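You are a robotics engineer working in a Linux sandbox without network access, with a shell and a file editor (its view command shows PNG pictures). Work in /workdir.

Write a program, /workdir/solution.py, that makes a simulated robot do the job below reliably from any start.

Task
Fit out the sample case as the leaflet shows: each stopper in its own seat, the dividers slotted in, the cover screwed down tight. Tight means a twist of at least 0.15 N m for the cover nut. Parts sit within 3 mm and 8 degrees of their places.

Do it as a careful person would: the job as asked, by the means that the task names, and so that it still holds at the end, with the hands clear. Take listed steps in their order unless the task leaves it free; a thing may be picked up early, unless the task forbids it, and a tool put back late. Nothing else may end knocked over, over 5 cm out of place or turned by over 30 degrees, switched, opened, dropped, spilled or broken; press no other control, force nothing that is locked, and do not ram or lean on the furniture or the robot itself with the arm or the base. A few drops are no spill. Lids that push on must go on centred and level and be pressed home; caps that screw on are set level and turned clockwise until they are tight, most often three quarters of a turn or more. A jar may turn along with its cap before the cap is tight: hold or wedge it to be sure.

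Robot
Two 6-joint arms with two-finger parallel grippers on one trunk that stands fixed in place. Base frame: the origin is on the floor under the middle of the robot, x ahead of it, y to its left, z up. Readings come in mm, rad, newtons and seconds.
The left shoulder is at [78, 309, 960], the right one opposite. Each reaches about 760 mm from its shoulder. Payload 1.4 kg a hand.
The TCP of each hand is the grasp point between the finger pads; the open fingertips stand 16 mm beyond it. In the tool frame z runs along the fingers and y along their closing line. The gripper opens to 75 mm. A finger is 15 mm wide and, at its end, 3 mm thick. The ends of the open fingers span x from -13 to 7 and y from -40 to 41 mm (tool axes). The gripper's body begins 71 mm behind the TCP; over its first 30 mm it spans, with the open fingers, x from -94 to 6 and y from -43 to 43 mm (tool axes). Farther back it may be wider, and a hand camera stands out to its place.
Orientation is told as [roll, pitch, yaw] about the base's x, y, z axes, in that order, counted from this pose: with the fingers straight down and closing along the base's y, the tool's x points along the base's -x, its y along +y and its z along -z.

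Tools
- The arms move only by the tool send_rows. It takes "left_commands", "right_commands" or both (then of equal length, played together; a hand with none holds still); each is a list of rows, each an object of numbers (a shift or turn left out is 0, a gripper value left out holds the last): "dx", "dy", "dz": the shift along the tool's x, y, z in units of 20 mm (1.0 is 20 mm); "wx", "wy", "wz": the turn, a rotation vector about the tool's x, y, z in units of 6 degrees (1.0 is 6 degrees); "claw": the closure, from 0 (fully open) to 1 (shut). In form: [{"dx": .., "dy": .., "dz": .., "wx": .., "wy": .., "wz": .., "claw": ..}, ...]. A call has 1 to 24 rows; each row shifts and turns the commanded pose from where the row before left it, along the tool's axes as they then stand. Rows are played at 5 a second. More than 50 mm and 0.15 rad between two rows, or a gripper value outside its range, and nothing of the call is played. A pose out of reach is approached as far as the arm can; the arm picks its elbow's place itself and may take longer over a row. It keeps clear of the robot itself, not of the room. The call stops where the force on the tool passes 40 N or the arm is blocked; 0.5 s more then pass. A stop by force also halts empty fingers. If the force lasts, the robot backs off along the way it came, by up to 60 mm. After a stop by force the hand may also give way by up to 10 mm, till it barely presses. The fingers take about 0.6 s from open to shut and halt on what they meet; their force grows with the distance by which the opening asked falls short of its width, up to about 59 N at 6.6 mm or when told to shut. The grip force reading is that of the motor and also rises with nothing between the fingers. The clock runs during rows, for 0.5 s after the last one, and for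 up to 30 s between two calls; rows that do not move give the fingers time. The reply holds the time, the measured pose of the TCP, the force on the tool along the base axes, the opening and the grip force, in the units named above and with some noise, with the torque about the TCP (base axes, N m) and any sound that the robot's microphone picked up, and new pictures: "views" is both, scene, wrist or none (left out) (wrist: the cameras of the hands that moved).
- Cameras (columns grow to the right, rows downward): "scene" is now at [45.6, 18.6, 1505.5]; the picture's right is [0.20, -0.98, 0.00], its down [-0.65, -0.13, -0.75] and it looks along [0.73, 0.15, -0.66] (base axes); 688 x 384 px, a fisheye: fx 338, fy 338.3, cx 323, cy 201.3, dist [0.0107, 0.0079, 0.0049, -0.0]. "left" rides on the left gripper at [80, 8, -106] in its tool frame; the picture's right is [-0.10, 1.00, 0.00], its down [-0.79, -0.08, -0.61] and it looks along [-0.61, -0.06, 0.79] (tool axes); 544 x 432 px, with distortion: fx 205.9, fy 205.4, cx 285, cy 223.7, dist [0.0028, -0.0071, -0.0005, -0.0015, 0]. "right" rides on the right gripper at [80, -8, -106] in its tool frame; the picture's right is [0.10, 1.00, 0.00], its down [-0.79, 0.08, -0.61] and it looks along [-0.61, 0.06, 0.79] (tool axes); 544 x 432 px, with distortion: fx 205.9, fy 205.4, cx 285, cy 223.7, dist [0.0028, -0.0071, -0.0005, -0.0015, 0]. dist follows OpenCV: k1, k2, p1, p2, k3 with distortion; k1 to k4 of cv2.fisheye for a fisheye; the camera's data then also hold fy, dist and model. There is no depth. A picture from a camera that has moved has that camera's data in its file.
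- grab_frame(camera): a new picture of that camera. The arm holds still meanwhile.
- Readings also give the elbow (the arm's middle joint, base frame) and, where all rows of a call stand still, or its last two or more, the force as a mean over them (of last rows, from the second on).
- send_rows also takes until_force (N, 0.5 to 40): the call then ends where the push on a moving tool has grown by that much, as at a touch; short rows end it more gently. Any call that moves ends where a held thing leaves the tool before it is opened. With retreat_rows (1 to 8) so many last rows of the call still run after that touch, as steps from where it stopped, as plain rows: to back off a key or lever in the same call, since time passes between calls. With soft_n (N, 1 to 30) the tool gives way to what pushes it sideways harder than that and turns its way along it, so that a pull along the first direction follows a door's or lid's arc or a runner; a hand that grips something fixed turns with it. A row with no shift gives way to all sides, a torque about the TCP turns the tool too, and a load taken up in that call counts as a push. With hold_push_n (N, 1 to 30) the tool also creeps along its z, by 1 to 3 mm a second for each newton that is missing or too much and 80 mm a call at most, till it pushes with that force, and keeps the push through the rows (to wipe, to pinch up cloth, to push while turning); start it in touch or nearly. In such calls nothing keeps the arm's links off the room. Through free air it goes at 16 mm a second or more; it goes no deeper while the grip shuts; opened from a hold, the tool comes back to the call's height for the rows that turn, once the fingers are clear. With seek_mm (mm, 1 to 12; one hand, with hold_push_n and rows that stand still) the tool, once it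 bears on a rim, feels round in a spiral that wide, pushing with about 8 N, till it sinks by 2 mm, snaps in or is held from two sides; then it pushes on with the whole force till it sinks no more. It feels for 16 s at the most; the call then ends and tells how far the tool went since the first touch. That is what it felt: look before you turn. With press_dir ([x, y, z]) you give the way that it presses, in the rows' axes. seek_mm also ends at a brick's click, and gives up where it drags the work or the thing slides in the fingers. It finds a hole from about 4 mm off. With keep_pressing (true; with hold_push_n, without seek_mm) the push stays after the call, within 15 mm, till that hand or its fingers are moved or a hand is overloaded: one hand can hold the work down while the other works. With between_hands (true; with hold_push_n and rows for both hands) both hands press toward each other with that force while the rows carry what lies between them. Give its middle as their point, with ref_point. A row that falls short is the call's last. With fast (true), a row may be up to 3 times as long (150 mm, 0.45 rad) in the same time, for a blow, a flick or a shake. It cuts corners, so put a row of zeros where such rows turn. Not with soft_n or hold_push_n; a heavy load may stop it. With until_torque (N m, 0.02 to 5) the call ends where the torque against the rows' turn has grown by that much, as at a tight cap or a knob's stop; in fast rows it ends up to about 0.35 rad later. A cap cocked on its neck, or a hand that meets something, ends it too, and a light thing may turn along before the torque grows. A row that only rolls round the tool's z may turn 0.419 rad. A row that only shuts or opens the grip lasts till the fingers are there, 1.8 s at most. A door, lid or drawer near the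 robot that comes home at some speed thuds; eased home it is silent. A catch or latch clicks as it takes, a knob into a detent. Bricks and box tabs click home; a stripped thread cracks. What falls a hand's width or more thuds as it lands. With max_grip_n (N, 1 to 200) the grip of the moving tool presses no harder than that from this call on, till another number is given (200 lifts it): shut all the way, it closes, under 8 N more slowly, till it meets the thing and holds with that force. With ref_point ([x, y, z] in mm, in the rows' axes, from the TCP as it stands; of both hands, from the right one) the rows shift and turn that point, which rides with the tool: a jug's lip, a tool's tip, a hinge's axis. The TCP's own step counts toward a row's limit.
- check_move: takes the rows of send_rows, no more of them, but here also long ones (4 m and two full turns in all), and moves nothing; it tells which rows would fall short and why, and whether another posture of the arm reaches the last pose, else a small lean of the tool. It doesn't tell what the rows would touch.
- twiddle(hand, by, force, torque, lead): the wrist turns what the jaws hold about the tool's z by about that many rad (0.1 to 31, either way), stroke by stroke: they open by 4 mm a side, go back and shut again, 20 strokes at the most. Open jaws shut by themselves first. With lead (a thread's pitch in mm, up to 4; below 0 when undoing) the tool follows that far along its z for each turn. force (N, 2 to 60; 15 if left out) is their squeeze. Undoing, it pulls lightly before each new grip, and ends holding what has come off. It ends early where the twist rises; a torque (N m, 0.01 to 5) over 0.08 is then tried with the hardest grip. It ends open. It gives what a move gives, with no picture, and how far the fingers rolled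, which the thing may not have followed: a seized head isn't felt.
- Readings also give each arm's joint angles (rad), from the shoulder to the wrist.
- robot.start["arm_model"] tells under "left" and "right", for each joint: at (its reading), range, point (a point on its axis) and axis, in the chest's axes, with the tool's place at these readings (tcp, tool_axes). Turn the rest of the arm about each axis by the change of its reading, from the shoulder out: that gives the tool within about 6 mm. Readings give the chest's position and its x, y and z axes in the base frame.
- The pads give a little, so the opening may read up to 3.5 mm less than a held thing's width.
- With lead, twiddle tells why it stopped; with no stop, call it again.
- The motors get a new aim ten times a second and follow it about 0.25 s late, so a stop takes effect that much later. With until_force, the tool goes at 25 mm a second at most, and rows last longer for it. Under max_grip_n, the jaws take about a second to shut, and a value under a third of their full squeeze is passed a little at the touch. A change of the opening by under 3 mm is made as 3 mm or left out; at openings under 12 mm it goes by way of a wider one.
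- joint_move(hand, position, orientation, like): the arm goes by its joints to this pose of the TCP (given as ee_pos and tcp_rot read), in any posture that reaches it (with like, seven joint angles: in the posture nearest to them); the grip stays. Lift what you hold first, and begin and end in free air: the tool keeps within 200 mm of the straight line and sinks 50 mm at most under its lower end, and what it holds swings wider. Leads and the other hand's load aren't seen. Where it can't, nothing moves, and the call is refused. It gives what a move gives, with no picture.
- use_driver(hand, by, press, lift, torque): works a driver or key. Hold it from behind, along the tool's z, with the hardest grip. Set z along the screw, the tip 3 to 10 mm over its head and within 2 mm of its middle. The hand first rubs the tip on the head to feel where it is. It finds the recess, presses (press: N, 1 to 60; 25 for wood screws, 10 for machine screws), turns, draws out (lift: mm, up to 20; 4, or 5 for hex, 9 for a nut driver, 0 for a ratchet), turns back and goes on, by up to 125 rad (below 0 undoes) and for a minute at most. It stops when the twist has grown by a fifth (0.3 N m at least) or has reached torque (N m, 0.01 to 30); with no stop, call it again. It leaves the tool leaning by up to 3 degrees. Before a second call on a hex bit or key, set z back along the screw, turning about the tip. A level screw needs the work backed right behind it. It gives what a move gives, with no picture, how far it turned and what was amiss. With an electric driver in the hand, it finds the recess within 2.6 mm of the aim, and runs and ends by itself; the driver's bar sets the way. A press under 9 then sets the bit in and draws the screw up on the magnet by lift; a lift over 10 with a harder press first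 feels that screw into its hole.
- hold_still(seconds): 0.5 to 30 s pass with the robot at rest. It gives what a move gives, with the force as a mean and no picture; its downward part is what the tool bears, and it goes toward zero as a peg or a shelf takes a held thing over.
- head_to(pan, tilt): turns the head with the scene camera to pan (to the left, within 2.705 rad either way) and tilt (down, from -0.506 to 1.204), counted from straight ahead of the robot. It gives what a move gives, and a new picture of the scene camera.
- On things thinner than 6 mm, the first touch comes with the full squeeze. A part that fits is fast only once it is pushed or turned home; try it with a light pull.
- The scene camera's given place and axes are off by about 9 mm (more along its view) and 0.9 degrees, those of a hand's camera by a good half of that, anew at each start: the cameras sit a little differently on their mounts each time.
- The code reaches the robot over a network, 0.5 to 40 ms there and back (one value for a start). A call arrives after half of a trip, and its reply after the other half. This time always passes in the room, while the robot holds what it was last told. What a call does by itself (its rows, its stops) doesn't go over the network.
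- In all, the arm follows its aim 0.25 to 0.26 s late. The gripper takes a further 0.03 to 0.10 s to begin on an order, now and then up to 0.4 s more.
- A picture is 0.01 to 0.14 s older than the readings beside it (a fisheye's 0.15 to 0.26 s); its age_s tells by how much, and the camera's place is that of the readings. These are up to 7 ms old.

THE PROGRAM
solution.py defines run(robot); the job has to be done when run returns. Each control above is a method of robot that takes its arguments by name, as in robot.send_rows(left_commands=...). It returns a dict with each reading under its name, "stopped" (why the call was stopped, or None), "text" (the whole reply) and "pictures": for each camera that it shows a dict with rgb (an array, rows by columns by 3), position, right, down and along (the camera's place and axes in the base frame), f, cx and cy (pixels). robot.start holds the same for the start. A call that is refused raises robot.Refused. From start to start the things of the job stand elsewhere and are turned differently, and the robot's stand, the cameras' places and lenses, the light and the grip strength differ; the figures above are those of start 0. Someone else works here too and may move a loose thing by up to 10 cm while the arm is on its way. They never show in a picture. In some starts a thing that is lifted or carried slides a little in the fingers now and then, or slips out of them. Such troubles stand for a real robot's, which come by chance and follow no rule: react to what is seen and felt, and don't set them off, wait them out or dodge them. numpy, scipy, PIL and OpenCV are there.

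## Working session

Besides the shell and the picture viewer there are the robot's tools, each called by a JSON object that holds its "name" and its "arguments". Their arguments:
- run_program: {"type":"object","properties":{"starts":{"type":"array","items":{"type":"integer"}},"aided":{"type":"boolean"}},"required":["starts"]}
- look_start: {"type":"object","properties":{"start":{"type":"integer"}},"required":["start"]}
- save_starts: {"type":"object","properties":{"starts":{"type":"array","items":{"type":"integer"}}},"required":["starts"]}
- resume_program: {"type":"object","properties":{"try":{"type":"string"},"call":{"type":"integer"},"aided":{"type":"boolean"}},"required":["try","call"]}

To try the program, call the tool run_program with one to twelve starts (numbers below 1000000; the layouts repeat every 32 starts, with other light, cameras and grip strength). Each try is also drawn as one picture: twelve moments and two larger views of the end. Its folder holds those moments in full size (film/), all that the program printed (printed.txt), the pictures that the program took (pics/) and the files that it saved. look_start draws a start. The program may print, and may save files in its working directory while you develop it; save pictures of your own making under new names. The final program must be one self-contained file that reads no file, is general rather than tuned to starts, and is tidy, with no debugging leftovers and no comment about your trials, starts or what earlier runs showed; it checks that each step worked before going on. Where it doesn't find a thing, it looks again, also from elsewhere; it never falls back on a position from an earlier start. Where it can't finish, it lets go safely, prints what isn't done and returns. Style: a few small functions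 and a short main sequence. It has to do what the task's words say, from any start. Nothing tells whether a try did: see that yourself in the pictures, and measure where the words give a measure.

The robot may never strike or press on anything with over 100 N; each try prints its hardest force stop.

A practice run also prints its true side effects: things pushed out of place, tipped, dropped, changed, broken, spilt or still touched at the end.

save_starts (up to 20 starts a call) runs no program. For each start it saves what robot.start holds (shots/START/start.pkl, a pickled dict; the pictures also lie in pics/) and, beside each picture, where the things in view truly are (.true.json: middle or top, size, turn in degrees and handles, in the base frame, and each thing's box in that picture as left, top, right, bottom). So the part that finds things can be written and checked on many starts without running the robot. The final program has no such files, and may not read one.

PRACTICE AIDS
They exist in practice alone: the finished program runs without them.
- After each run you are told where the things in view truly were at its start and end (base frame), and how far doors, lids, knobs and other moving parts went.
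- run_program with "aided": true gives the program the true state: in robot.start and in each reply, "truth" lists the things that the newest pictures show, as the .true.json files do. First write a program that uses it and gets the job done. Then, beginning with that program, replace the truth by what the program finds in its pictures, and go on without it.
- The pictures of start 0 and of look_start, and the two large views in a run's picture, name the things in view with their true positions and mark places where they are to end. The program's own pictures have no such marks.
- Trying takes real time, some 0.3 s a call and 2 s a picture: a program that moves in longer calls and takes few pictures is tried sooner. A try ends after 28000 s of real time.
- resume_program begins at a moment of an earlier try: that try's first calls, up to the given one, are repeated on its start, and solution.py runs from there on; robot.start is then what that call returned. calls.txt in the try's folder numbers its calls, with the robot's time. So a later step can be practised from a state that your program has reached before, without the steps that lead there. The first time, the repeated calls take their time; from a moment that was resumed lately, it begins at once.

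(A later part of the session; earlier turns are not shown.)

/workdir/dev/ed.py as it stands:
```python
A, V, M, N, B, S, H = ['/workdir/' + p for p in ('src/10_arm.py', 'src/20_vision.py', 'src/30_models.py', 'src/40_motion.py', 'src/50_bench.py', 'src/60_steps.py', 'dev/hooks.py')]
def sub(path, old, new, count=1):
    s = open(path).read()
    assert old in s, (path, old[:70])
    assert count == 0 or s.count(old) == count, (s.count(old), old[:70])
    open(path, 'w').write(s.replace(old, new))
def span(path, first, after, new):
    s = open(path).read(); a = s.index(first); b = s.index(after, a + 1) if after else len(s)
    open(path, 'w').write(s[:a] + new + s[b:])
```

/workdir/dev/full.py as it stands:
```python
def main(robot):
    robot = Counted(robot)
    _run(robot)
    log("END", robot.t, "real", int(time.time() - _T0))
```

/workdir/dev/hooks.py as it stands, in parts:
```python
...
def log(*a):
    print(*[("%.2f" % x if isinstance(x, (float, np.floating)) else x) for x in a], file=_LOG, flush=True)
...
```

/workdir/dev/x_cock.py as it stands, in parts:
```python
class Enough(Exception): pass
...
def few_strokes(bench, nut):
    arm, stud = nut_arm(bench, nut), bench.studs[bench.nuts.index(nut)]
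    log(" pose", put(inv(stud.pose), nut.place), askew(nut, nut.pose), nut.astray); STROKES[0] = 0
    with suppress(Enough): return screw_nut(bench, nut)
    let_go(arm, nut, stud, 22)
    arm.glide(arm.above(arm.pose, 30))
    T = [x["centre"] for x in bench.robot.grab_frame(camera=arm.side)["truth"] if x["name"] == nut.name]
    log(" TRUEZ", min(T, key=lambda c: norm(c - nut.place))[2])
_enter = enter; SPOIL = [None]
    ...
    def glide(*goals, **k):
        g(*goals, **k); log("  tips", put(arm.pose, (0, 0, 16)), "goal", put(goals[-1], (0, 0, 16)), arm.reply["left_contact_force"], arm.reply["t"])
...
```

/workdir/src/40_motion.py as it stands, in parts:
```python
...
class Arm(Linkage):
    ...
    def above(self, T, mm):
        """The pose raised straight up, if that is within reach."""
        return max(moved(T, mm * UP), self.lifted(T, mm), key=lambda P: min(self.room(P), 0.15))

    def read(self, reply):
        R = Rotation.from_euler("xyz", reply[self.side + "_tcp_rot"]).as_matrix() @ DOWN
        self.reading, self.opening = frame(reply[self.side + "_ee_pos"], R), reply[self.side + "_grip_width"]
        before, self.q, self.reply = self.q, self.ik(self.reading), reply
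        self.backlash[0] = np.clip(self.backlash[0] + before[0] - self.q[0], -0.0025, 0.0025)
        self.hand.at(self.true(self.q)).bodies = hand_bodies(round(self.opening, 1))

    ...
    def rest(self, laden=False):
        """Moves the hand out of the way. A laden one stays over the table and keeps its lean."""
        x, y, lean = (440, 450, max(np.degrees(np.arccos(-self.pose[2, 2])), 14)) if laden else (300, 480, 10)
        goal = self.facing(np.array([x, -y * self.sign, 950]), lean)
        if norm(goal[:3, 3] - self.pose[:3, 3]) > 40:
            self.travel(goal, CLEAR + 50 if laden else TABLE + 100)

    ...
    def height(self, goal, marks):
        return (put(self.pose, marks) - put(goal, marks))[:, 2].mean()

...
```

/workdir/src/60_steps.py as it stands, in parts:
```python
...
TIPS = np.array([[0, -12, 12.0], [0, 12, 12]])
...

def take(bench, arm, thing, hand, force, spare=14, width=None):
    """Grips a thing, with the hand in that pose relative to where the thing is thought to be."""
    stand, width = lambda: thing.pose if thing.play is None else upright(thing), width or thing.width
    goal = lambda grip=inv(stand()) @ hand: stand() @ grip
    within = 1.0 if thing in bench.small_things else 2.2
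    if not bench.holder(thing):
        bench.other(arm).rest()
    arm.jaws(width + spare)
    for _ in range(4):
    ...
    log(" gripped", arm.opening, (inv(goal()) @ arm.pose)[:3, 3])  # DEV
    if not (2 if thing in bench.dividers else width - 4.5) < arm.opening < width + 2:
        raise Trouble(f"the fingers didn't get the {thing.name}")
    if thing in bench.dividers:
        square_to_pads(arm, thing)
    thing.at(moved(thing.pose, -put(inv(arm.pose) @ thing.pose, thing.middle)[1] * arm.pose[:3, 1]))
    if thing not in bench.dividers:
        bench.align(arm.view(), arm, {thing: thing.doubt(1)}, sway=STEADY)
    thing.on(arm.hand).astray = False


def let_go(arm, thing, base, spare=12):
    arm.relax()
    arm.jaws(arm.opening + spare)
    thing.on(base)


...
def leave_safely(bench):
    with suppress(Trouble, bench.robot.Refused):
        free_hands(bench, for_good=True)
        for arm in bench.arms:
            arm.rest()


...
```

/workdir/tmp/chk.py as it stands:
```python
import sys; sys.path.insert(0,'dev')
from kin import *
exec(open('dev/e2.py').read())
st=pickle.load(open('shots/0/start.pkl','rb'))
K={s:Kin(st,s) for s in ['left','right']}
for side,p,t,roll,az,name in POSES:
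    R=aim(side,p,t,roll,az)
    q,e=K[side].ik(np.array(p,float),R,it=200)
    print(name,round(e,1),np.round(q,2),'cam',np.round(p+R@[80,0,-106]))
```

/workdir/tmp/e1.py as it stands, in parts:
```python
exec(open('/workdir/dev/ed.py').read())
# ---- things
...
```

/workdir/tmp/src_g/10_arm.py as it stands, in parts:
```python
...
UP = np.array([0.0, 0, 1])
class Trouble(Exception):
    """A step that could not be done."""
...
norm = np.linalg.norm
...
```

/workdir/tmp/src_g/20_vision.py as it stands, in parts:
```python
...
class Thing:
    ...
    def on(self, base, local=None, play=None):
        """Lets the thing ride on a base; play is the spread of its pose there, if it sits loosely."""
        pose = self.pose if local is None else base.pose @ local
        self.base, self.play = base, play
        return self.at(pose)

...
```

```bash
cd /workdir && awk '/TROUBLE the nut isn.t level/{n=1} / pose \[-9.53/{exit} n' runs/056_start37/log.txt | grep "fit cover nut\|gain" | cut -c1-70 | tr '\n' ';' | sed 's/ fit cover nut//g'; cat > tmp/e.py <<'E'
exec(open('/workdir/dev/ed.py').read())
sub(N,'''(440, 450, max(np.degrees(np.arccos(-self.pose[2, 2])), 14)) if laden''','''(440, 450, np.degrees(np.arccos(min(-self.pose[2, 2], 0.97)))) if laden''')
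sub(S,'''def take(bench, arm, thing, hand, force, spare=14, width=None):''','''def pull_lightly(arm, thing):
    """Makes sure that a gripped part comes away by itself."""
    start, opening = arm.pose, arm.opening
    arm.glide(arm.above(start, 24), step=5)
    log(" pulled", arm.height(start, TIPS), arm.opening - opening)  # DEV
    if arm.height(start, TIPS) < 12 or arm.opening < opening - 4:
        arm.glide(start, step=5)
        let_go(arm, thing, None, opening - arm.opening)
        raise Trouble(f"the {thing.name} doesn't come away cleanly")


def take(bench, arm, thing, hand, force, spare=14, width=None):''')
sub(S,'''    thing.on(arm.hand).astray = False
''','''    if thing.on(arm.hand).astray and thing in bench.small_things:
        pull_lightly(arm, thing)
    thing.astray = False
''')
F='/workdir/dev/x_cock.py'
sub(F,'min(T, key=lambda c: norm(c - nut.place))[2])','min(T or [UP], key=lambda c: norm(c - nut.place))[2])')
sub(F,'grab_frame(camera=arm.side)["truth"]','grab_frame(camera="scene")["truth"]')
sub(F,'    T = [x["centre"]','    arm.rest()\n    T = [x["centre"]')
E
python tmp/e.py; grep -n "arccos\|arcsin" src/*.py | cut -c1-170
```

```text
  again case [428.98  -3.76 740.  ] 0.82;  [110] 0.44 n=53;  [111] 0.63 n=60;  [112] 0.53 n=56;  [113] 0.55 n=57;  [114] 0.60 n=85;  [115] 0.64 n=81;  [116] 0.49 n=74;  [117] 0.52 n=70;  [118] 0.49 n=67;  [119] 0.62 n=78;  [120] 0.72 n=81;  [121] 0.55 n=77;  [122] 0.67 n=80;  [123] 0.61 n=82;  gain 0.14 0.67 [471.9  159.4  803.34] [ 0.02 -0.03 -1.  ];  [124] 0.61 n=29;  [125] 0.52 n=29;  [126] 0.87 n=27;  [127] 0.78 n=23;  again cover nut [472.14 158.99 789.61] 0.02;src/10_arm.py:108:        pitch, wag, roll = np.arctan2(R[0, 2], R[2, 2]) % (2 * np.pi), -np.arcsin(R[1, 2]), np.arctan2(R[1, 0], R[1, 1])
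src/10_arm.py:110:        bend = np.arccos(np.clip((r * r + z * z - UPPER ** 2 - FORE ** 2) / (2 * UPPER * FORE), -1, 1))
src/40_motion.py:139:        x, y, lean = (440, 450, np.degrees(np.arccos(min(-self.pose[2, 2], 0.97)))) if laden else (300, 480, 10)
src/60_steps.py:16:    plate.at(pivot @ frame(R=turn(about / np.sinc(np.arcsin(norm(about)) / np.pi))) @ inv(pivot) @ plate.pose)
src/60_steps.py:103:    return np.degrees(abs(np.arcsin(np.clip(pose[2, :3] @ thing.axis, -1, 1)) - np.arcsin(thing.axis[2])))
src/60_steps.py:126:    lean, by_faces = np.degrees(np.arcsin(plate.local[2, 1] * -np.sign(plate.local[0, 1]))), arm.opening < 20
```

```bash
cd /workdir && wc -l src/*.py dev/hooks.py dev/full.py && cat dev/build.sh && cat dev/chk.py && grep -n "DEV" src/*.py | wc -l
```

```text
   118 src/10_arm.py
   366 src/20_vision.py
   152 src/30_models.py
   206 src/40_motion.py
   314 src/50_bench.py
   965 src/60_steps.py
   107 dev/hooks.py
     4 dev/full.py
  2232 total
#!/bin/bash
# usage: dev/build.sh [dev files appended after the source]
cd /workdir; cat src/*.py "$@" > solution.py; python -c "import ast;ast.parse(open('solution.py').read())" && wc -l solution.py
import ast, builtins, symtable, sys
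src = open('/workdir/solution.py').read()
top = symtable.symtable(src, 's', 'exec')
defined = {s.get_name() for s in top.get_symbols() if s.is_assigned() or s.is_imported() or s.is_namespace()} | set(dir(builtins))
used = set()
def walk(t):
    for s in t.get_symbols():
        if s.is_referenced() and (s.is_global() or t is top):
            used.add(s.get_name())
            if s.get_name() not in defined: print('undefined', s.get_name(), 'in', t.get_name())
    for c in t.get_children(): walk(c)
walk(top)
print('unused:', sorted(defined - set(dir(builtins)) - used))
tree = ast.parse(src); attrs = {n.attr for n in ast.walk(tree) if isinstance(n, ast.Attribute)}
print('unused methods:', [f.name for c in tree.body if isinstance(c, ast.ClassDef) for f in c.body if isinstance(f, ast.FunctionDef) and f.name not in attrs and f.name[:2] != '__'])
52
```

```bash
cd /workdir && cat src/60_steps.py
```

```text
# ---------------------------------------------------------------- taking, carrying and setting down

TIPS = np.array([[0, -12, 12.0], [0, 12, 12]])


def upright(thing):
    return flat(*thing.place, thing.yaw)


def square_to_pads(arm, plate):
    """The pads turn a divider until its faces, or else its edges, lie flat on them."""
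    pivot, normal = frame(arm.pose[:3, 3]), plate.pose[:3, 0 if arm.opening < 20 else 2]
    about = np.cross(normal, arm.pose[:3, 1] * np.sign(arm.pose[:3, 1] @ normal))
    plate.at(pivot @ frame(R=turn(about / np.sinc(np.arcsin(norm(about)) / np.pi))) @ inv(pivot) @ plate.pose)


def pull_lightly(arm, thing):
    """Makes sure that a gripped part comes away by itself."""
    start, opening = arm.pose, arm.opening
    arm.glide(arm.above(start, 24), step=5)
    log(" pulled", arm.height(start, TIPS), arm.opening - opening)  # DEV
    if arm.height(start, TIPS) < 12 or arm.opening < opening - 4:
        arm.glide(start, step=5)
        let_go(arm, thing, None, opening - arm.opening)
        raise Trouble(f"the {thing.name} doesn't come away cleanly")


def take(bench, arm, thing, hand, force, spare=14, width=None):
    """Grips a thing, with the hand in that pose relative to where the thing is thought to be."""
    stand, width = lambda: thing.pose if thing.play is None else upright(thing), width or thing.width
    goal = lambda grip=inv(stand()) @ hand: stand() @ grip
    within = 1.0 if thing in bench.small_things else 2.2
    if not bench.holder(thing):
        bench.other(arm).rest()
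    arm.jaws(width + spare)
    for _ in range(4):
        arm.travel(arm.above(goal(), 35), max(CLEAR, goal()[2, 3] + 45))
        if bench.observe(arm, thing, 3) < 10:
            break
    arm.glide(arm.above(goal(), 25), arm.above(goal(), 8))
    for _ in range(3):
        if bench.observe(arm, thing) > 8 * within:
            raise Trouble(f"the {thing.name} is being moved")
        if arm.landing(goal(), TIPS, [1])[1] < 1.5 * within and abs(arm.height(goal(), TIPS)) < 0.6 + within:
            break
        arm.poise(goal(), TIPS, within, tilt=2)
    if arm.height(goal(), TIPS) > 4 + within:
        raise Trouble(f"the fingers don't get down to the {thing.name}")
    if thing in bench.dividers and not thing.base:
        arm.lower(goal(), TIPS, 4)
    arm.jaws(0, force)
    log(" shut", (inv(goal()) @ arm.pose)[:3, 3]) if norm((goal() - arm.pose)[:3, 3]) > 3 else None  # DEV
    arm.relax()
    log(" gripped", arm.opening, (inv(goal()) @ arm.pose)[:3, 3])  # DEV
    if not (2 if thing in bench.dividers else width - 4.5) < arm.opening < width + 2:
        raise Trouble(f"the fingers didn't get the {thing.name}")
    if thing in bench.dividers:
        square_to_pads(arm, thing)
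    thing.at(moved(thing.pose, -put(inv(arm.pose) @ thing.pose, thing.middle)[1] * arm.pose[:3, 1]))
    if thing not in bench.dividers:
        bench.align(arm.view(), arm, {thing: thing.doubt(1)}, sway=STEADY)
    if thing.on(arm.hand).astray and thing in bench.small_things:
        pull_lightly(arm, thing)
    thing.astray = False


def let_go(arm, thing, base, spare=12):
    arm.relax()
    arm.jaws(arm.opening + spare)
    thing.on(base)


def bare_table(bench, view, area):
    like, expected, _ = likeness(view, bench.things, area)
    return (like[..., 0] > 0.45) & (expected == 0)


def bare_place(bench, arm, aside=0):
    """A bare place where the arm reaches straight down, at least that far to its side of the table."""
    area = grid((450, -(310 + aside / 2) * arm.sign), (120, 310 - aside / 2), 4, TABLE)
    bare = np.pad(np.uint8(bare_table(bench, bench.scene(), area)), 1)
    room = 4 * cv2.distanceTransform(bare, cv2.DIST_L2, 5)[1:-1, 1:-1]
    beyond = 0.3 * np.maximum(norm(area - arm.base, axis=2) - 510, 0) + np.maximum(area[..., 1] + 105 - LEFTMOST, 0)
    worth = np.minimum(room, 60) - beyond - 0.01 * np.abs(area[..., 1])
    log(" bare", room.ravel()[worth.argmax()], area.reshape(-1, 3)[worth.argmax()])  # DEV
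    return frame(area.reshape(-1, 3)[worth.argmax()])


def spare_place(bench, arm, thing):
    """Where a thing can wait."""
    if thing in bench.dividers:
        return bench.case.pose @ flat(131, (thing.half - 151.5) * arm.sign, 0, 90 - 90 * arm.sign)
    if thing in bench.stoppers and arm is bench.right:
        vacant = [t.home for t in bench.stoppers if t is thing or t.round and thing.round and t.base is bench.case]
        return bench.tray.pose @ moved(min(vacant, key=lambda T: T[1, 3]), (-25 * thing.round, 0, 0))
    return thing.home if thing is bench.cover else bare_place(bench, arm)


def askew(thing, pose):
    """By how many degrees a thing in that pose is tipped out of its proper stance."""
    return np.degrees(abs(np.arcsin(np.clip(pose[2, :3] @ thing.axis, -1, 1)) - np.arcsin(thing.axis[2])))


def unrest(thing, pose):
    """What speaks against letting go of a thing in that pose: it should come to rest properly, or else on its side."""
    return np.interp(askew(thing, pose), (0, 45, 90, 135, 180), (0, 20, 12, 32, 24))


def rest_pose(bench, arm, thing, place):
    """The best pose in which the hand can set down what it holds."""
    def worth(T):
        total = bench.ease(arm, T @ inv(thing.local), arm.opening + 12, thing) - unrest(thing, T)
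        if askew(thing, T) > 45 and total > -50:     # it has to be taken once more, with the fingers leaning far back
            again = tips_at(put(T, thing.middle) - 6 * UP, heading(T[:3, :3] @ thing.axis), -38)
            return total + max(bench.ease(arm, again, thing.width + 10, thing), -10) / 2 - 6
        return total - 20 * (not thing.round) * abs(T[:3, 0] @ place[:3, 1])

    ways = (tool(UP, side, lean) @ thing.local for side in range(0, 360, 10) for lean in range(-40, 47, 3))
    return max((moved(thing.resting(T[:3, :3]), place[:3, 3]) for T in ways), key=worth)


def toppling_pose(bench, arm, plate, place):
    """The pose in which a divider is let go to lie flat; if it is held by its faces, it is to fall toward the robot."""
    lean, by_faces = np.degrees(np.arcsin(plate.local[2, 1] * -np.sign(plate.local[0, 1]))), arm.opening < 20
    R = turn((0, -0.25 * by_faces, 0)) @ (place @ tool(UP, 90, np.clip(lean, 0, 44)) @ plate.local)[:3, :3]
    return moved(plate.resting(R), place[:3, 3] + (16 * by_faces, 0, 0))


def lowest_way(bench, arm, thing, goal):
    """The least height at which the hand and what it holds pass well over everything."""
    points = np.vstack([hand_points(round(arm.opening)), put(thing.local, thing.corners)])
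    for clear in np.arange(TABLE + 38, CLEAR, 8):
        ends = arm.raised(arm.pose, clear), arm.raised(goal, clear)
        swept = np.vstack([put(between(*ends, share), points) for share in np.linspace(0, 1, 40)])
        if min(t.gap(swept) for t in bench.things[1:] if t is not thing) > 15:
            return clear
    return CLEAR


def set_down(bench, arm, thing, place):
    pose = place if thing is bench.cover else (toppling_pose if thing in bench.dividers else rest_pose)(bench, arm, thing, place)
    goal = pose @ inv(thing.local)
    log(" down", goal[:3, 2], askew(thing, goal @ thing.local), lowest_way(bench, arm, thing, arm.lifted(goal, 12)) - TABLE)  # DEV
    arm.travel(arm.lifted(goal, 12), lowest_way(bench, arm, thing, arm.lifted(goal, 12)), step=20)
    arm.lower(goal, TIPS, 2)
    let_go(arm, thing, None, max(12, 36 - arm.opening))
    thing.at(moved(thing.pose, (place[2, 3] - put(thing.pose, thing.corners)[:, 2].min()) * UP))
    if askew(thing, thing.pose) < 25:
        thing.at(flat(*thing.place[:2], place[2, 3], thing.yaw))
    arm.glide(arm.above(arm.pose, 25), step=5)


def carry(bench, arm, thing, *poses, **options):
    """Moves a held thing through poses in the case."""
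    arm.glide(*(bench.case.pose @ T @ inv(thing.local) for T in poses), **options)


def bring(bench, arm, thing, pose, clear=CLEAR):
    """Brings a held thing to a pose over the case, and looks at the case from there."""
    for _ in range(3):
        arm.travel(bench.case.pose @ pose @ inv(thing.local), clear)
        if bench.observe(arm, bench.case, 3) < 15:
            return


def heights(thing, marks):
    """How high above the case's floor the marks on a thing are."""
    return put(thing.pose, marks)[:, 2] - TABLE - FLOOR


def aim(bench, arm, thing, goal, marks, within, helper=None):
    """Poises a held thing over a pose in the case, so that lowering lands its marks there."""
    for first in (True, False, False, False):
        before, seen = thing.local, 0
        if thing is not bench.cover:
            seen = bench.observe_held(arm, thing, view := arm.view())
            bench.observe(arm, bench.case, 1, view)
        if helper and (first or not seen):
            seen += bench.observe_across(helper, thing)
        if not seen or norm((thing.local - before)[:3, 3]) > (25 if helper else 7):
            thing.astray = thing in bench.dividers
            raise Trouble(f"the {thing.name} has slid in the fingers")
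        hand, points = bench.case.pose @ goal @ inv(thing.local), put(thing.local, marks)
        if arm.landing(hand, points, [1])[1] < within and 2 < arm.height(hand, points) < 9:
            break
        arm.poise(hand, points, 0.7 * within, 6)
    return hand, points


def enter(bench, arm, thing, seat, marks, depth, within, rest=0.0, helper=None):
    """Lowers a held thing straight into its seat, down to the height where it is to be let go."""
    for shift in 2 * within * np.array([(0, 0), (0, 1), (0, -1), (1, 0), (-1, 0), (1, 1), (-1, -1), (1, -1), (-1, 1)]):
        carry(bench, arm, thing, moved(seat, (*shift, depth + 10)))
        height = arm.lower(*aim(bench, arm, thing, moved(seat, (*shift, depth)), marks, within, helper), 6)
        log(" entered", height)  # DEV
        if height < -1:
            carry(bench, arm, thing, moved(seat, (rest - 2) * UP), step=5)
            log(" seated", (inv(bench.case.pose @ seat) @ thing.pose)[:3, 3])  # DEV
            if thing.place[2] - TABLE - seat[2, 3] < rest + min(2.5, depth / 2):
                return
    raise Trouble(f"the {thing.name} doesn't go into its place")


def press_on(bench, arm, thing, hand, force):
    """Presses with shut fingers on a part in the case. Tells how high they stay above that hand pose."""
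    goal = lambda grip=inv(bench.case.pose) @ hand: bench.case.pose @ grip
    bench.other(arm).rest()
    arm.travel(arm.above(goal(), 18), TABLE + 80)
    arm.jaws(0, 5)
    bench.observe(arm, bench.case)
    if thing.match < 0.25:
        thing.on(None)
        raise Trouble(f"the {thing.name} isn't in its place")
    arm.poise(goal(), TIPS, 1.2, 8, tilt=3)
    arm.lower(goal(), TIPS, 2)
    arm.press(force, goal()[:3, 3])
    height = arm.height(goal(), TIPS)
    log(" pressed", height, thing.match)  # DEV
    arm.relax()
    arm.glide(arm.above(goal(), 25), step=5)
    return height


def tipped(toe, height, ahead, tip, aside=0.0):
    """A shift up and toward the toe, with a tip about the toe that raises the heel, and a swing of the heel (mm)."""
    way, length = toe / norm(toe), 2 * norm(toe)
    return frame(toe + height * UP + ahead * way, turn((tip * np.cross(UP, way) + aside * UP) / length)) @ frame(-toe)


# ---------------------------------------------------------------- stoppers and nuts that lie awkwardly

def odd_grips(thing):
    """Hand poses for a small thing however it lies, across it or by its ends, each with the width that it meets."""
    along, lowest = thing.pose[:3, :3] @ thing.axis, put(thing.pose, thing.corners)[:, 2].min()
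    ways = [(thing.bodies[-1].middle, side, thing.width) for side in range(0, 360, 20 if abs(along[2]) > 0.98 else 180)]
    ways += [(thing.middle, side, np.ptp(thing.corners @ thing.axis)) for side in (90, -90) if abs(along[2]) < 0.3]
    for (point, side, width), lean, deep in product(ways, range(-38, 43, 5), (6, 3.5)):
        point, slant = np.maximum(put(thing.pose, point), (-np.inf, -np.inf, lowest + 7.5)), np.radians(abs(lean))
        yield tool(point, heading(along) + side, lean) @ frame((0, 0, (deep - 5.5 * np.sin(slant)) / np.cos(slant) - 16)), width, deep


def odd_grip(bench, thing):
    """The arm, hand pose and width by which a small thing can best be set straight, or None."""
    def worth(arm, hand, width, deep):
        ends = (tool(UP, 0, lean) @ inv(hand) @ thing.pose for lean in range(-22, 45, 6))
        return bench.ease(arm, hand, width + 10, thing) - min(unrest(thing, T) for T in ends) + 1.2 * deep

    options = [(arm, *grip) for grip in odd_grips(thing) if bench.gap(grip[0], grip[1] + 10, thing) > -0.5
               for arm in bench.arms if arm.room(grip[0]) > 0.06]
    return options and max(options, key=lambda option: worth(*option))[:3]


def rake_free(bench, thing):
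    """Drags a part out of a tight spot, or nearer, with the fingertips on its top."""
    arm, points, long = bench.nearest(thing.place), put(thing.pose, thing.corners), thing in bench.dividers
    top = np.r_[thing.centre[:2], points[:, 2].max()]
    if long:
        face(arm, thing)
        top = put(thing.pose, (0, 22 - thing.half, 18.5 + 16 * thing.pose[2, 2])) + 2 * UP
    space = lambda shift: sum(min(t.gap(points + k * shift + BOX * UP) for t in bench.things[1:] if t is not thing) for k in (0.3, 0.6, 1))
    shift = max(((25 + 35 * long) * T[:3, 0] for T in turns(range(0, 360, 15))),
                key=lambda shift: min(space(shift), 30) - 0.2 * max(norm(top + shift - arm.base), 520))
    hand = bench.roomiest(arm, [arm.over(top, lean, roll, 16) for lean in (0, 20) for roll in range(-90, 91, 30)], 8, thing)
    log("rake", arm.side, top, shift)  # DEV
    bench.other(arm).rest()
    arm.jaws(8)
    arm.travel(arm.lifted(hand, 15))
    arm.poise(hand, TIPS, 2, 10, tilt=3)
    arm.lower(hand, TIPS, 4)
    arm.glide(moved(arm.pose, shift), step=4, push=1)
    thing.at(moved(thing.pose, shift))


def take_small(bench, thing, plan, force, spare):
    """Takes a stopper or a nut as planned. While there is no plan, it is set down afresh, or dragged to where that can be done."""
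    for _ in range(6):
        if askew(thing, thing.pose) < 20 and (way := plan(bench, thing)):
            return take(bench, way[0], thing, way[1], force, spare)
        if way := odd_grip(bench, thing):
            log("straighten", way[0].side, way[1][:3, 2], way[2], askew(thing, thing.pose))  # DEV
            place = spare_place(bench, way[0], thing)
            take(bench, way[0], thing, way[1], force, 10, way[2])
            set_down(bench, way[0], thing, place)
        else:
            rake_free(bench, thing)
        bench.look_again(thing)
    raise Trouble(f"the {thing.name} can't be set straight")


# ---------------------------------------------------------------- bringing the case within reach, and back

def nut_arm(bench, nut):
    return bench.arms[bench.nuts.index(nut) // 2]


def nut_grip(bench, nut, most=44):
    """The nut's arm and a hand pose for it that leans no more than it has to, or None."""
< truncated lines 300-667 >
...(*way))
    apart = giver.hand.gap(put(plate.pose @ flip @ grip, hand_points(26)))
    log(" meeting", room(place, flip), apart, flip[2, 2], inv(plate.local)[:3, 3])  # DEV
    if room(place, flip) > 0.05 and apart > 15:
        giver.travel(place @ flip @ inv(plate.local), CLEAR + 50, step=25)
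        bench.observe_held(giver, plate)
        take(bench, taker, plate, plate.pose @ flip @ grip, 200, 22)
        giver.jaws(62)
        giver.glide(giver.pose @ frame((0, 0, -60)), step=8)
        giver.rest()


def recover(bench, plate):
    """Gets a fallen divider back into a proper grip: it is laid flat, taken by its edges and handed over."""
    for _ in range(8):
        ways = [(bench.ease(arm, hand, width + 11, plate) + merit, arm, hand, width) for hand, width, merit in loose_grips(plate)
                for arm in bench.arms if arm.room(hand) > 0.1 and bench.gap(hand, width + 11, plate) > 0]
        if ways:
            _, arm, hand, width = max(ways, key=lambda way: way[0])
            log("loose", arm.side, (inv(plate.pose) @ hand)[:3, 2:].T.ravel(), width)  # DEV
            take(bench, arm, plate, hand, 40, 11, width)
            plate.astray = True
            arm.glide(arm.above(arm.pose, 45), step=5)
            if bench.observe_held(arm, plate) and 33 < arm.opening < 39:
                hand_over(bench, arm, plate)
            arm, plate.local = bench.holder(plate), plate.local @ flat(0, 0, 0, 180 * (inv(plate.local)[1, 3] > 0))
            _, along, up = put(inv(plate.local), (0, 0, 16))
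            plate.astray = not (arm.opening < 6 and plate.pose[2, 2] > 0.95 and abs(along + plate.hold) < 12 and 18 < up < 33)
            if not plate.astray:
                return arm.jaws(0)
            set_down(bench, arm, plate, spare_place(bench, arm, plate))
        else:
            rake_free(bench, plate)
        bench.look_again(plate)
    raise Trouble(f"the {plate.name} can't be picked up")


def slot_in(bench, arm, plate, seat, helper):
    """Sets the divider's toe into its slot, pushes it to the slot's back and sweeps the heel into the other slot.
    Tells how far it stays above the floor."""
    toe, heel = ends = np.array([[0, plate.half, 0], [0, -plate.half, 0]])
    depth = WALL - FLOOR
    sunk = lambda: depth - heights(plate, ends)
    ahead = lambda: put(inv(bench.case.pose @ seat), plate.place)[1]
    state = lambda tag: log(" " + tag, *(put(inv(bench.case.pose @ seat) @ plate.pose, ends) - ends - depth * UP).round(1))  # DEV

    def sweep(goal, pivot, done, push=0.0):
        log(" B" if push else " A")  # DEV
        for aside in (0, 4, -4, 7, -7, 0):
            if done():
                return True
            carry(bench, arm, plate, goal @ tipped(pivot, 0, 0, 0, aside), step=2.5, push=push)
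            state("s")  # DEV
        return done()

    def seen_sunk():
        bench.observe(arm, bench.case)
        bench.observe_across(helper, plate)
        state("SEEN"); log(" ", bench.case.place[:2].round(1))  # DEV
        return sunk().min()

    for short, aside in [(2, 0), (2, 0), (4, 2), (4, -2), (6, 0), (3, 3.5), (3, -3.5), (1, 0)]:
        log("try", arm.reply["t"])  # DEV
        pose = lambda sunk, ahead, tip: seat @ tipped(toe, depth - sunk, ahead, tip) @ tipped(heel, 0, 0, 0, aside * (tip > 0))
        carry(bench, arm, plate, pose(-9, -short, 10))
        arm.lower(*aim(bench, arm, plate, pose(0.5, -short, 10), ends, 1.0, helper=helper), 4.5)
        state("low")  # DEV
        if sweep(pose(6, -2.5 - short, 10), heel, lambda: sunk()[0] > 3) and sweep(pose(5, 3, 10), heel, lambda: ahead() > -0.7) \
                and sweep(pose(8, 3, 6), toe, lambda: sunk()[1] > 3.5, 1.2) and seen_sunk() > 2.5:
            carry(bench, arm, plate, pose(14, 0, 0), pose(depth + 3, 0, 0), step=4)
            if (reached := seen_sunk()) > depth - 14:
                return depth - reached
    raise Trouble(f"the {plate.name} doesn't go into its slots")


def press_home(bench, arm, plate):
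    if abs(press_on(bench, arm, plate, plate.pose @ tips_at((0, -12, 37), 90, 25), 3) + 1) > 3.5:
        raise Trouble(f"the {plate.name} isn't level with the case's rim")


def put_divider(bench, plate):
    if plate.base is bench.case:
        return press_home(bench, bench.right if plate.local[1, 1] > -0.5 else bench.left, plate)
    if plate.base in bench.racks:
        unrack(bench, plate)
    elif not bench.holder(plate):
        recover(bench, plate)
    arm = bench.holder(plate)
    helper = bench.other(arm)
    seat = flat(0, 0, FLOOR, 90 - 90 * arm.sign) if plate is bench.long_divider \
        else flat(0, SLOTS[::-1][bench.short_dividers.index(plate)], FLOOR, -90)
    away = -np.sign(put(inv(bench.case.pose @ seat), helper.base)[0])
    helper.rest()
    bring(bench, arm, plate, moved(seat, 60 * UP))
    helper.jaws(75)
    helper.travel(bench.case.pose @ seat @ tool(((0.85 * plate.half - 240) * away, plate.half / 2 - 40, 92), 90 - 78 * away, 28))
    proud = slot_in(bench, arm, plate, seat, helper)
    let_go(arm, plate, bench.case, 8)
    plate.local = seat
    arm.glide(arm.above(arm.pose, 25), step=5)
    if proud > 2.5:
        press_home(bench, arm, plate)


# ---------------------------------------------------------------- the cover and its nuts

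def put_cover(bench, cover):
    """The cover hides the case from the hand that holds it, so the other hand watches both."""
    arm, helper, case = bench.left, bench.right, bench.case
    face(arm, cover)
    grips = [tips_at((0, 0, 7), 90, lean) for lean in range(10, 44, 3)]
    grip = max(grips, key=lambda G: min(0.4, *(arm.room(moved(T @ G, 40 * UP)) for T in (cover.pose, case.pose @ cover.seat))))
    log("cover", grip[:3, 2], arm.reply["t"])  # DEV
    take(bench, arm, cover, cover.pose @ grip, 45, 24)
    arm.travel(moved(case.pose @ cover.seat @ inv(cover.local), 36 * UP))
    bench.observe_held(arm, cover)
    helper.jaws(75)
    helper.travel(case.pose @ tool((0, -198, 135), 26, 12))
    enter(bench, arm, cover, cover.seat, [(x, y, 0) for x, y in STUDS], STUD_TOP - WALL, 1.3, helper=helper)
    helper.rest()
    arm.glide(bench.working_place @ inv(case.pose) @ arm.pose, step=4, push=2)
    case.at(upright(cover) @ inv(cover.seat) @ frame((TABLE + WALL - cover.place[2]) * UP))
    let_go(arm, cover, case)
    cover.bodies, cover.local = make_cover("haze").bodies, cover.seat
    arm.travel(arm.over(case.place + [-60, 60, 110], 15))
    view = arm.view()
    bench.align(view, arm, {case: case.doubt(3)}, [case, *bench.studs], good=FAIR)
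    bench.align(view, arm, {cover: spread((1, 1, 3), 0.5)}, sway=STEADY, good=FAIR)
    log(" cover on", cover.match, cover.local[:3, 3], case.place, case.yaw)  # DEV
    if norm((cover.local - cover.seat)[:3, 3]) > 6:
        raise Trouble("the cover doesn't lie on the case")
    cover.local = cover.seat


def azimuth(arm, nut):
    """How far the upright hand is turned, counted from the line between the shoulder and the nut."""
    return (heading(-arm.pose[:3, 0]) - heading(nut.place - arm.base) + 180) % 360 - 180


def set_nut_on(bench, arm, nut, stud):
    take_small(bench, nut, partial(nut_grip, most=8), 15, 17)
    yaw = heading(stud.place - arm.base) - heading(-arm.pose[:3, 0]) + nut.yaw - bench.case.yaw
    seat = flat(*stud.local[:2, 3], STUD_TOP - 4, yaw)
    inland = arm.over(put(bench.case.pose, (105, -225 * arm.sign, 50)))     # from here a nut that falls stays on the table
    arm.travel(inland, lowest_way(bench, arm, nut, inland), step=20)
    bring(bench, arm, nut, moved(seat, 18 * UP), TABLE + 95)
    enter(bench, arm, nut, seat, [(0, 0, 0)], 4, 0.7)
    if not bench.observe_held(arm, nut) or askew(nut, nut.pose) > 12 or nut.place[2] > TABLE + STUD_TOP - 1.2:
        log(" cocked", nut.match, askew(nut, nut.pose), put(inv(stud.pose), nut.place))  # DEV
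        raise Trouble("the nut has given way in the fingers")
    log(" level", nut.match, askew(nut, nut.pose), put(inv(stud.pose), nut.place))  # DEV
    nut.on(stud, flat(0, 0, THREAD))


def twist_nut(arm, nut, degrees, step, torque):
    """Turns the gripped nut clockwise. Tells whether it went all the way without that much torque."""
    grip, start = inv(nut.pose) @ arm.pose, azimuth(arm, nut)
    path = [arm.solve(nut.pose @ T @ grip) for T in turns(np.linspace(0, -degrees, int(degrees / step) + 2)[1:])]
    try:
        arm.follow(np.array(path), push=2, until_torque=torque)
        return True
    except Trouble as why:
        if "torque" not in str(why):
            raise
        return False
    finally:
        nut.local[2, 3] = max(nut.local[2, 3] - PITCH * (start - azimuth(arm, nut)) / 360, SHEET)
        log(" t%.0f:%.2f" % (start - azimuth(arm, nut), arm.reply[arm.side + "_moment"][2]))  # DEV


def grip_nut(bench, arm, nut, side, force):
    """Opens, swings back over the nut, and grips it anew."""
    hand = lambda side, height: tips_at(nut.place + height * UP, heading(nut.place - arm.base) + side, 0)
    arm.relax()
    arm.jaws(48)
    if norm(arm.pose[:3, 3] - nut.place) > 50:
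        arm.travel(hand(0, 25))
    sides = np.linspace(azimuth(arm, nut), side, int(abs(side - azimuth(arm, nut)) / 7.9) + 2)
    arm.follow(np.array([arm.solve(hand(s, 12)) for s in sides] + [arm.solve(hand(side, height)) for height in (8, 4)]))
    if not bench.align(arm.view(), arm, {bench.case: on_table(2, 0)}, [nut], STEADY):
        if nut.local[2, 3] > THREAD - PITCH:        # the thread may not have caught it
            nut.on(None)
        raise Trouble("the nut isn't level on its stud")
    arm.poise(hand(side, 3.5), TIPS, 2.2, tilt=2)
    arm.jaws(0, force)
    arm.relax()
    if abs(arm.opening - nut.width + 1) > 3:
        raise Trouble("the fingers didn't get the nut")


def tighten(bench, arm, nut, friction):
    """Turns a snug nut on by small steps. Tells whether the twist has risen well above what is asked for."""
    grip_nut(bench, arm, nut, 50, 200)
    for degrees in (13, 3, 3, 3, 3, 3, 4, 4, 4, 4):
        if not twist_nut(arm, nut, degrees, 2, 0.3) or arm.reply[arm.side + "_moment"][2] - friction > TIGHT + 0.09:
            return True
    return arm.reply[arm.side + "_moment"][2] - friction > TIGHT + 0.03


def screw_nut(bench, nut):
    """Runs a nut down its stud with a light grip, stroke by stroke, and tightens it with a hard one."""
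    arm, stud = nut_arm(bench, nut), bench.studs[bench.nuts.index(nut)]
    *aside, height = put(inv(stud.pose), nut.centre) - nut.middle
    if nut.astray and norm(aside) < 3 and height > SHEET + 1.5 and abs(nut.pose[2, 2]) > 0.98:       # the thread holds it up
        nut.on(stud, flat(0, 0, min(height, THREAD))).astray = False
    bench.other(arm).rest()
    log("nut", arm.side, arm.reply["t"])  # DEV
    if nut.base is stud:
        grip_nut(bench, arm, nut, 102, 15)
    else:
        set_nut_on(bench, arm, nut, stud)
    frictions = []
    for _ in range(16):
        if twist_nut(arm, nut, azimuth(arm, nut) + 102, 7.9, 0.06):
            frictions.append(arm.reply[arm.side + "_moment"][2])
        elif tighten(bench, arm, nut, np.median([0.06, *frictions])):
            if nut.local[2, 3] > THREAD - 3 * PITCH:
                raise Trouble("the nut jams high on its stud")
            let_go(arm, nut, stud, 22)
            nut.local[2, 3] = SHEET
            return arm.glide(arm.above(arm.pose, 30))
        grip_nut(bench, arm, nut, 102, 15)
    if len(frictions) == 16:        # it spins freely, so it has slid past the thread
        nut.on(None)
    raise Trouble("the nut doesn't get tight")


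# ---------------------------------------------------------------- the job

def free_hands(bench, for_good=False):
    """Notes what has fallen out of the fingers, and sets down what they hold. A well held divider is kept."""
    for arm in sorted(bench.arms, key=lambda arm: bool(bench.held(arm))):
        arm.read(bench.robot.hold_still(seconds=0.5))
        thing = bench.held(arm)
        if thing and arm.opening < thing.width / 2:
            print(f"The {thing.name} has fallen out of the fingers.")
            thing.on(None).at(flat(*thing.place[:2], TABLE, thing.yaw))
        if not bench.held(arm):
            arm.jaws(arm.opening + 12)
        elif thing not in bench.dividers or thing.astray or for_good:
            place = spare_place(bench, arm, thing)
            bench.other(arm).rest()
            arm.rest(laden=True)
            bench.observe_held(arm, thing)
            set_down(bench, arm, thing, place)


def insist(bench, step, *things):
    """Does a step; after trouble it finds the things anew and starts the step again. Tells whether it got done."""
    for attempt in range(8):
        try:
            if attempt:
                free_hands(bench)
                if attempt == 4 and step is put_divider and not bench.holder(*things):
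                    things[0].on(None)
                if step is not Bench.survey:
                    bench.look_again(bench.case, *{t.base for t in things} & {bench.tray, *bench.racks}, *things)
            step(bench, *things)
            return True
        except (Trouble, bench.robot.Refused, ValueError, cv2.error) as why:
            print(f"Trouble: {why}.")
            log("TROUBLE", why, max(arm.reply["t"] for arm in bench.arms)); trouble(bench)  # DEV
    return False


def leave_safely(bench):
    with suppress(Trouble, bench.robot.Refused):
        free_hands(bench, for_good=True)
        for arm in bench.arms:
            arm.rest()


def plan(bench):
    """The steps, each with its name and what it handles."""
    return [("the things found", Bench.survey),
            *(("a nut set aside", park_nut, nut) for nut in bench.nuts),
            ("the case drawn near", draw_case),
            *((f"the {stopper.name} seated", put_stopper, stopper) for stopper in bench.stoppers),
            *((f"the {stopper.name} checked", check_stopper, stopper) for stopper in bench.stoppers),
            ("the long divider slotted in", put_divider, bench.long_divider),
            ("the long rack turned back", turn_back, bench.long_rack),
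            *(("a short divider slotted in", put_divider, plate) for plate in bench.short_dividers[::-1]),
            ("the short rack turned back", turn_back, bench.short_rack),
            *((f"the {stopper.name} checked again", check_stopper, stopper) for stopper in bench.stoppers),
            ("the cover laid on", put_cover, bench.cover),
            *(("a nut screwed tight", screw_nut, nut) for nut in bench.nuts),
            ("the case pushed back", return_case)]


def run(robot):
    bench = Bench(robot)
    undone = plan(bench)
    for name, step, *things in plan(bench):
        if insist(bench, step, *things):
            undone.remove((name, step, *things))
        elif step not in (turn_back, screw_nut):
            break
    leave_safely(bench)
    print("Not done: " + "; ".join(name for name, *_ in undone) if undone else "The case is fitted out and its cover is screwed down.")
```

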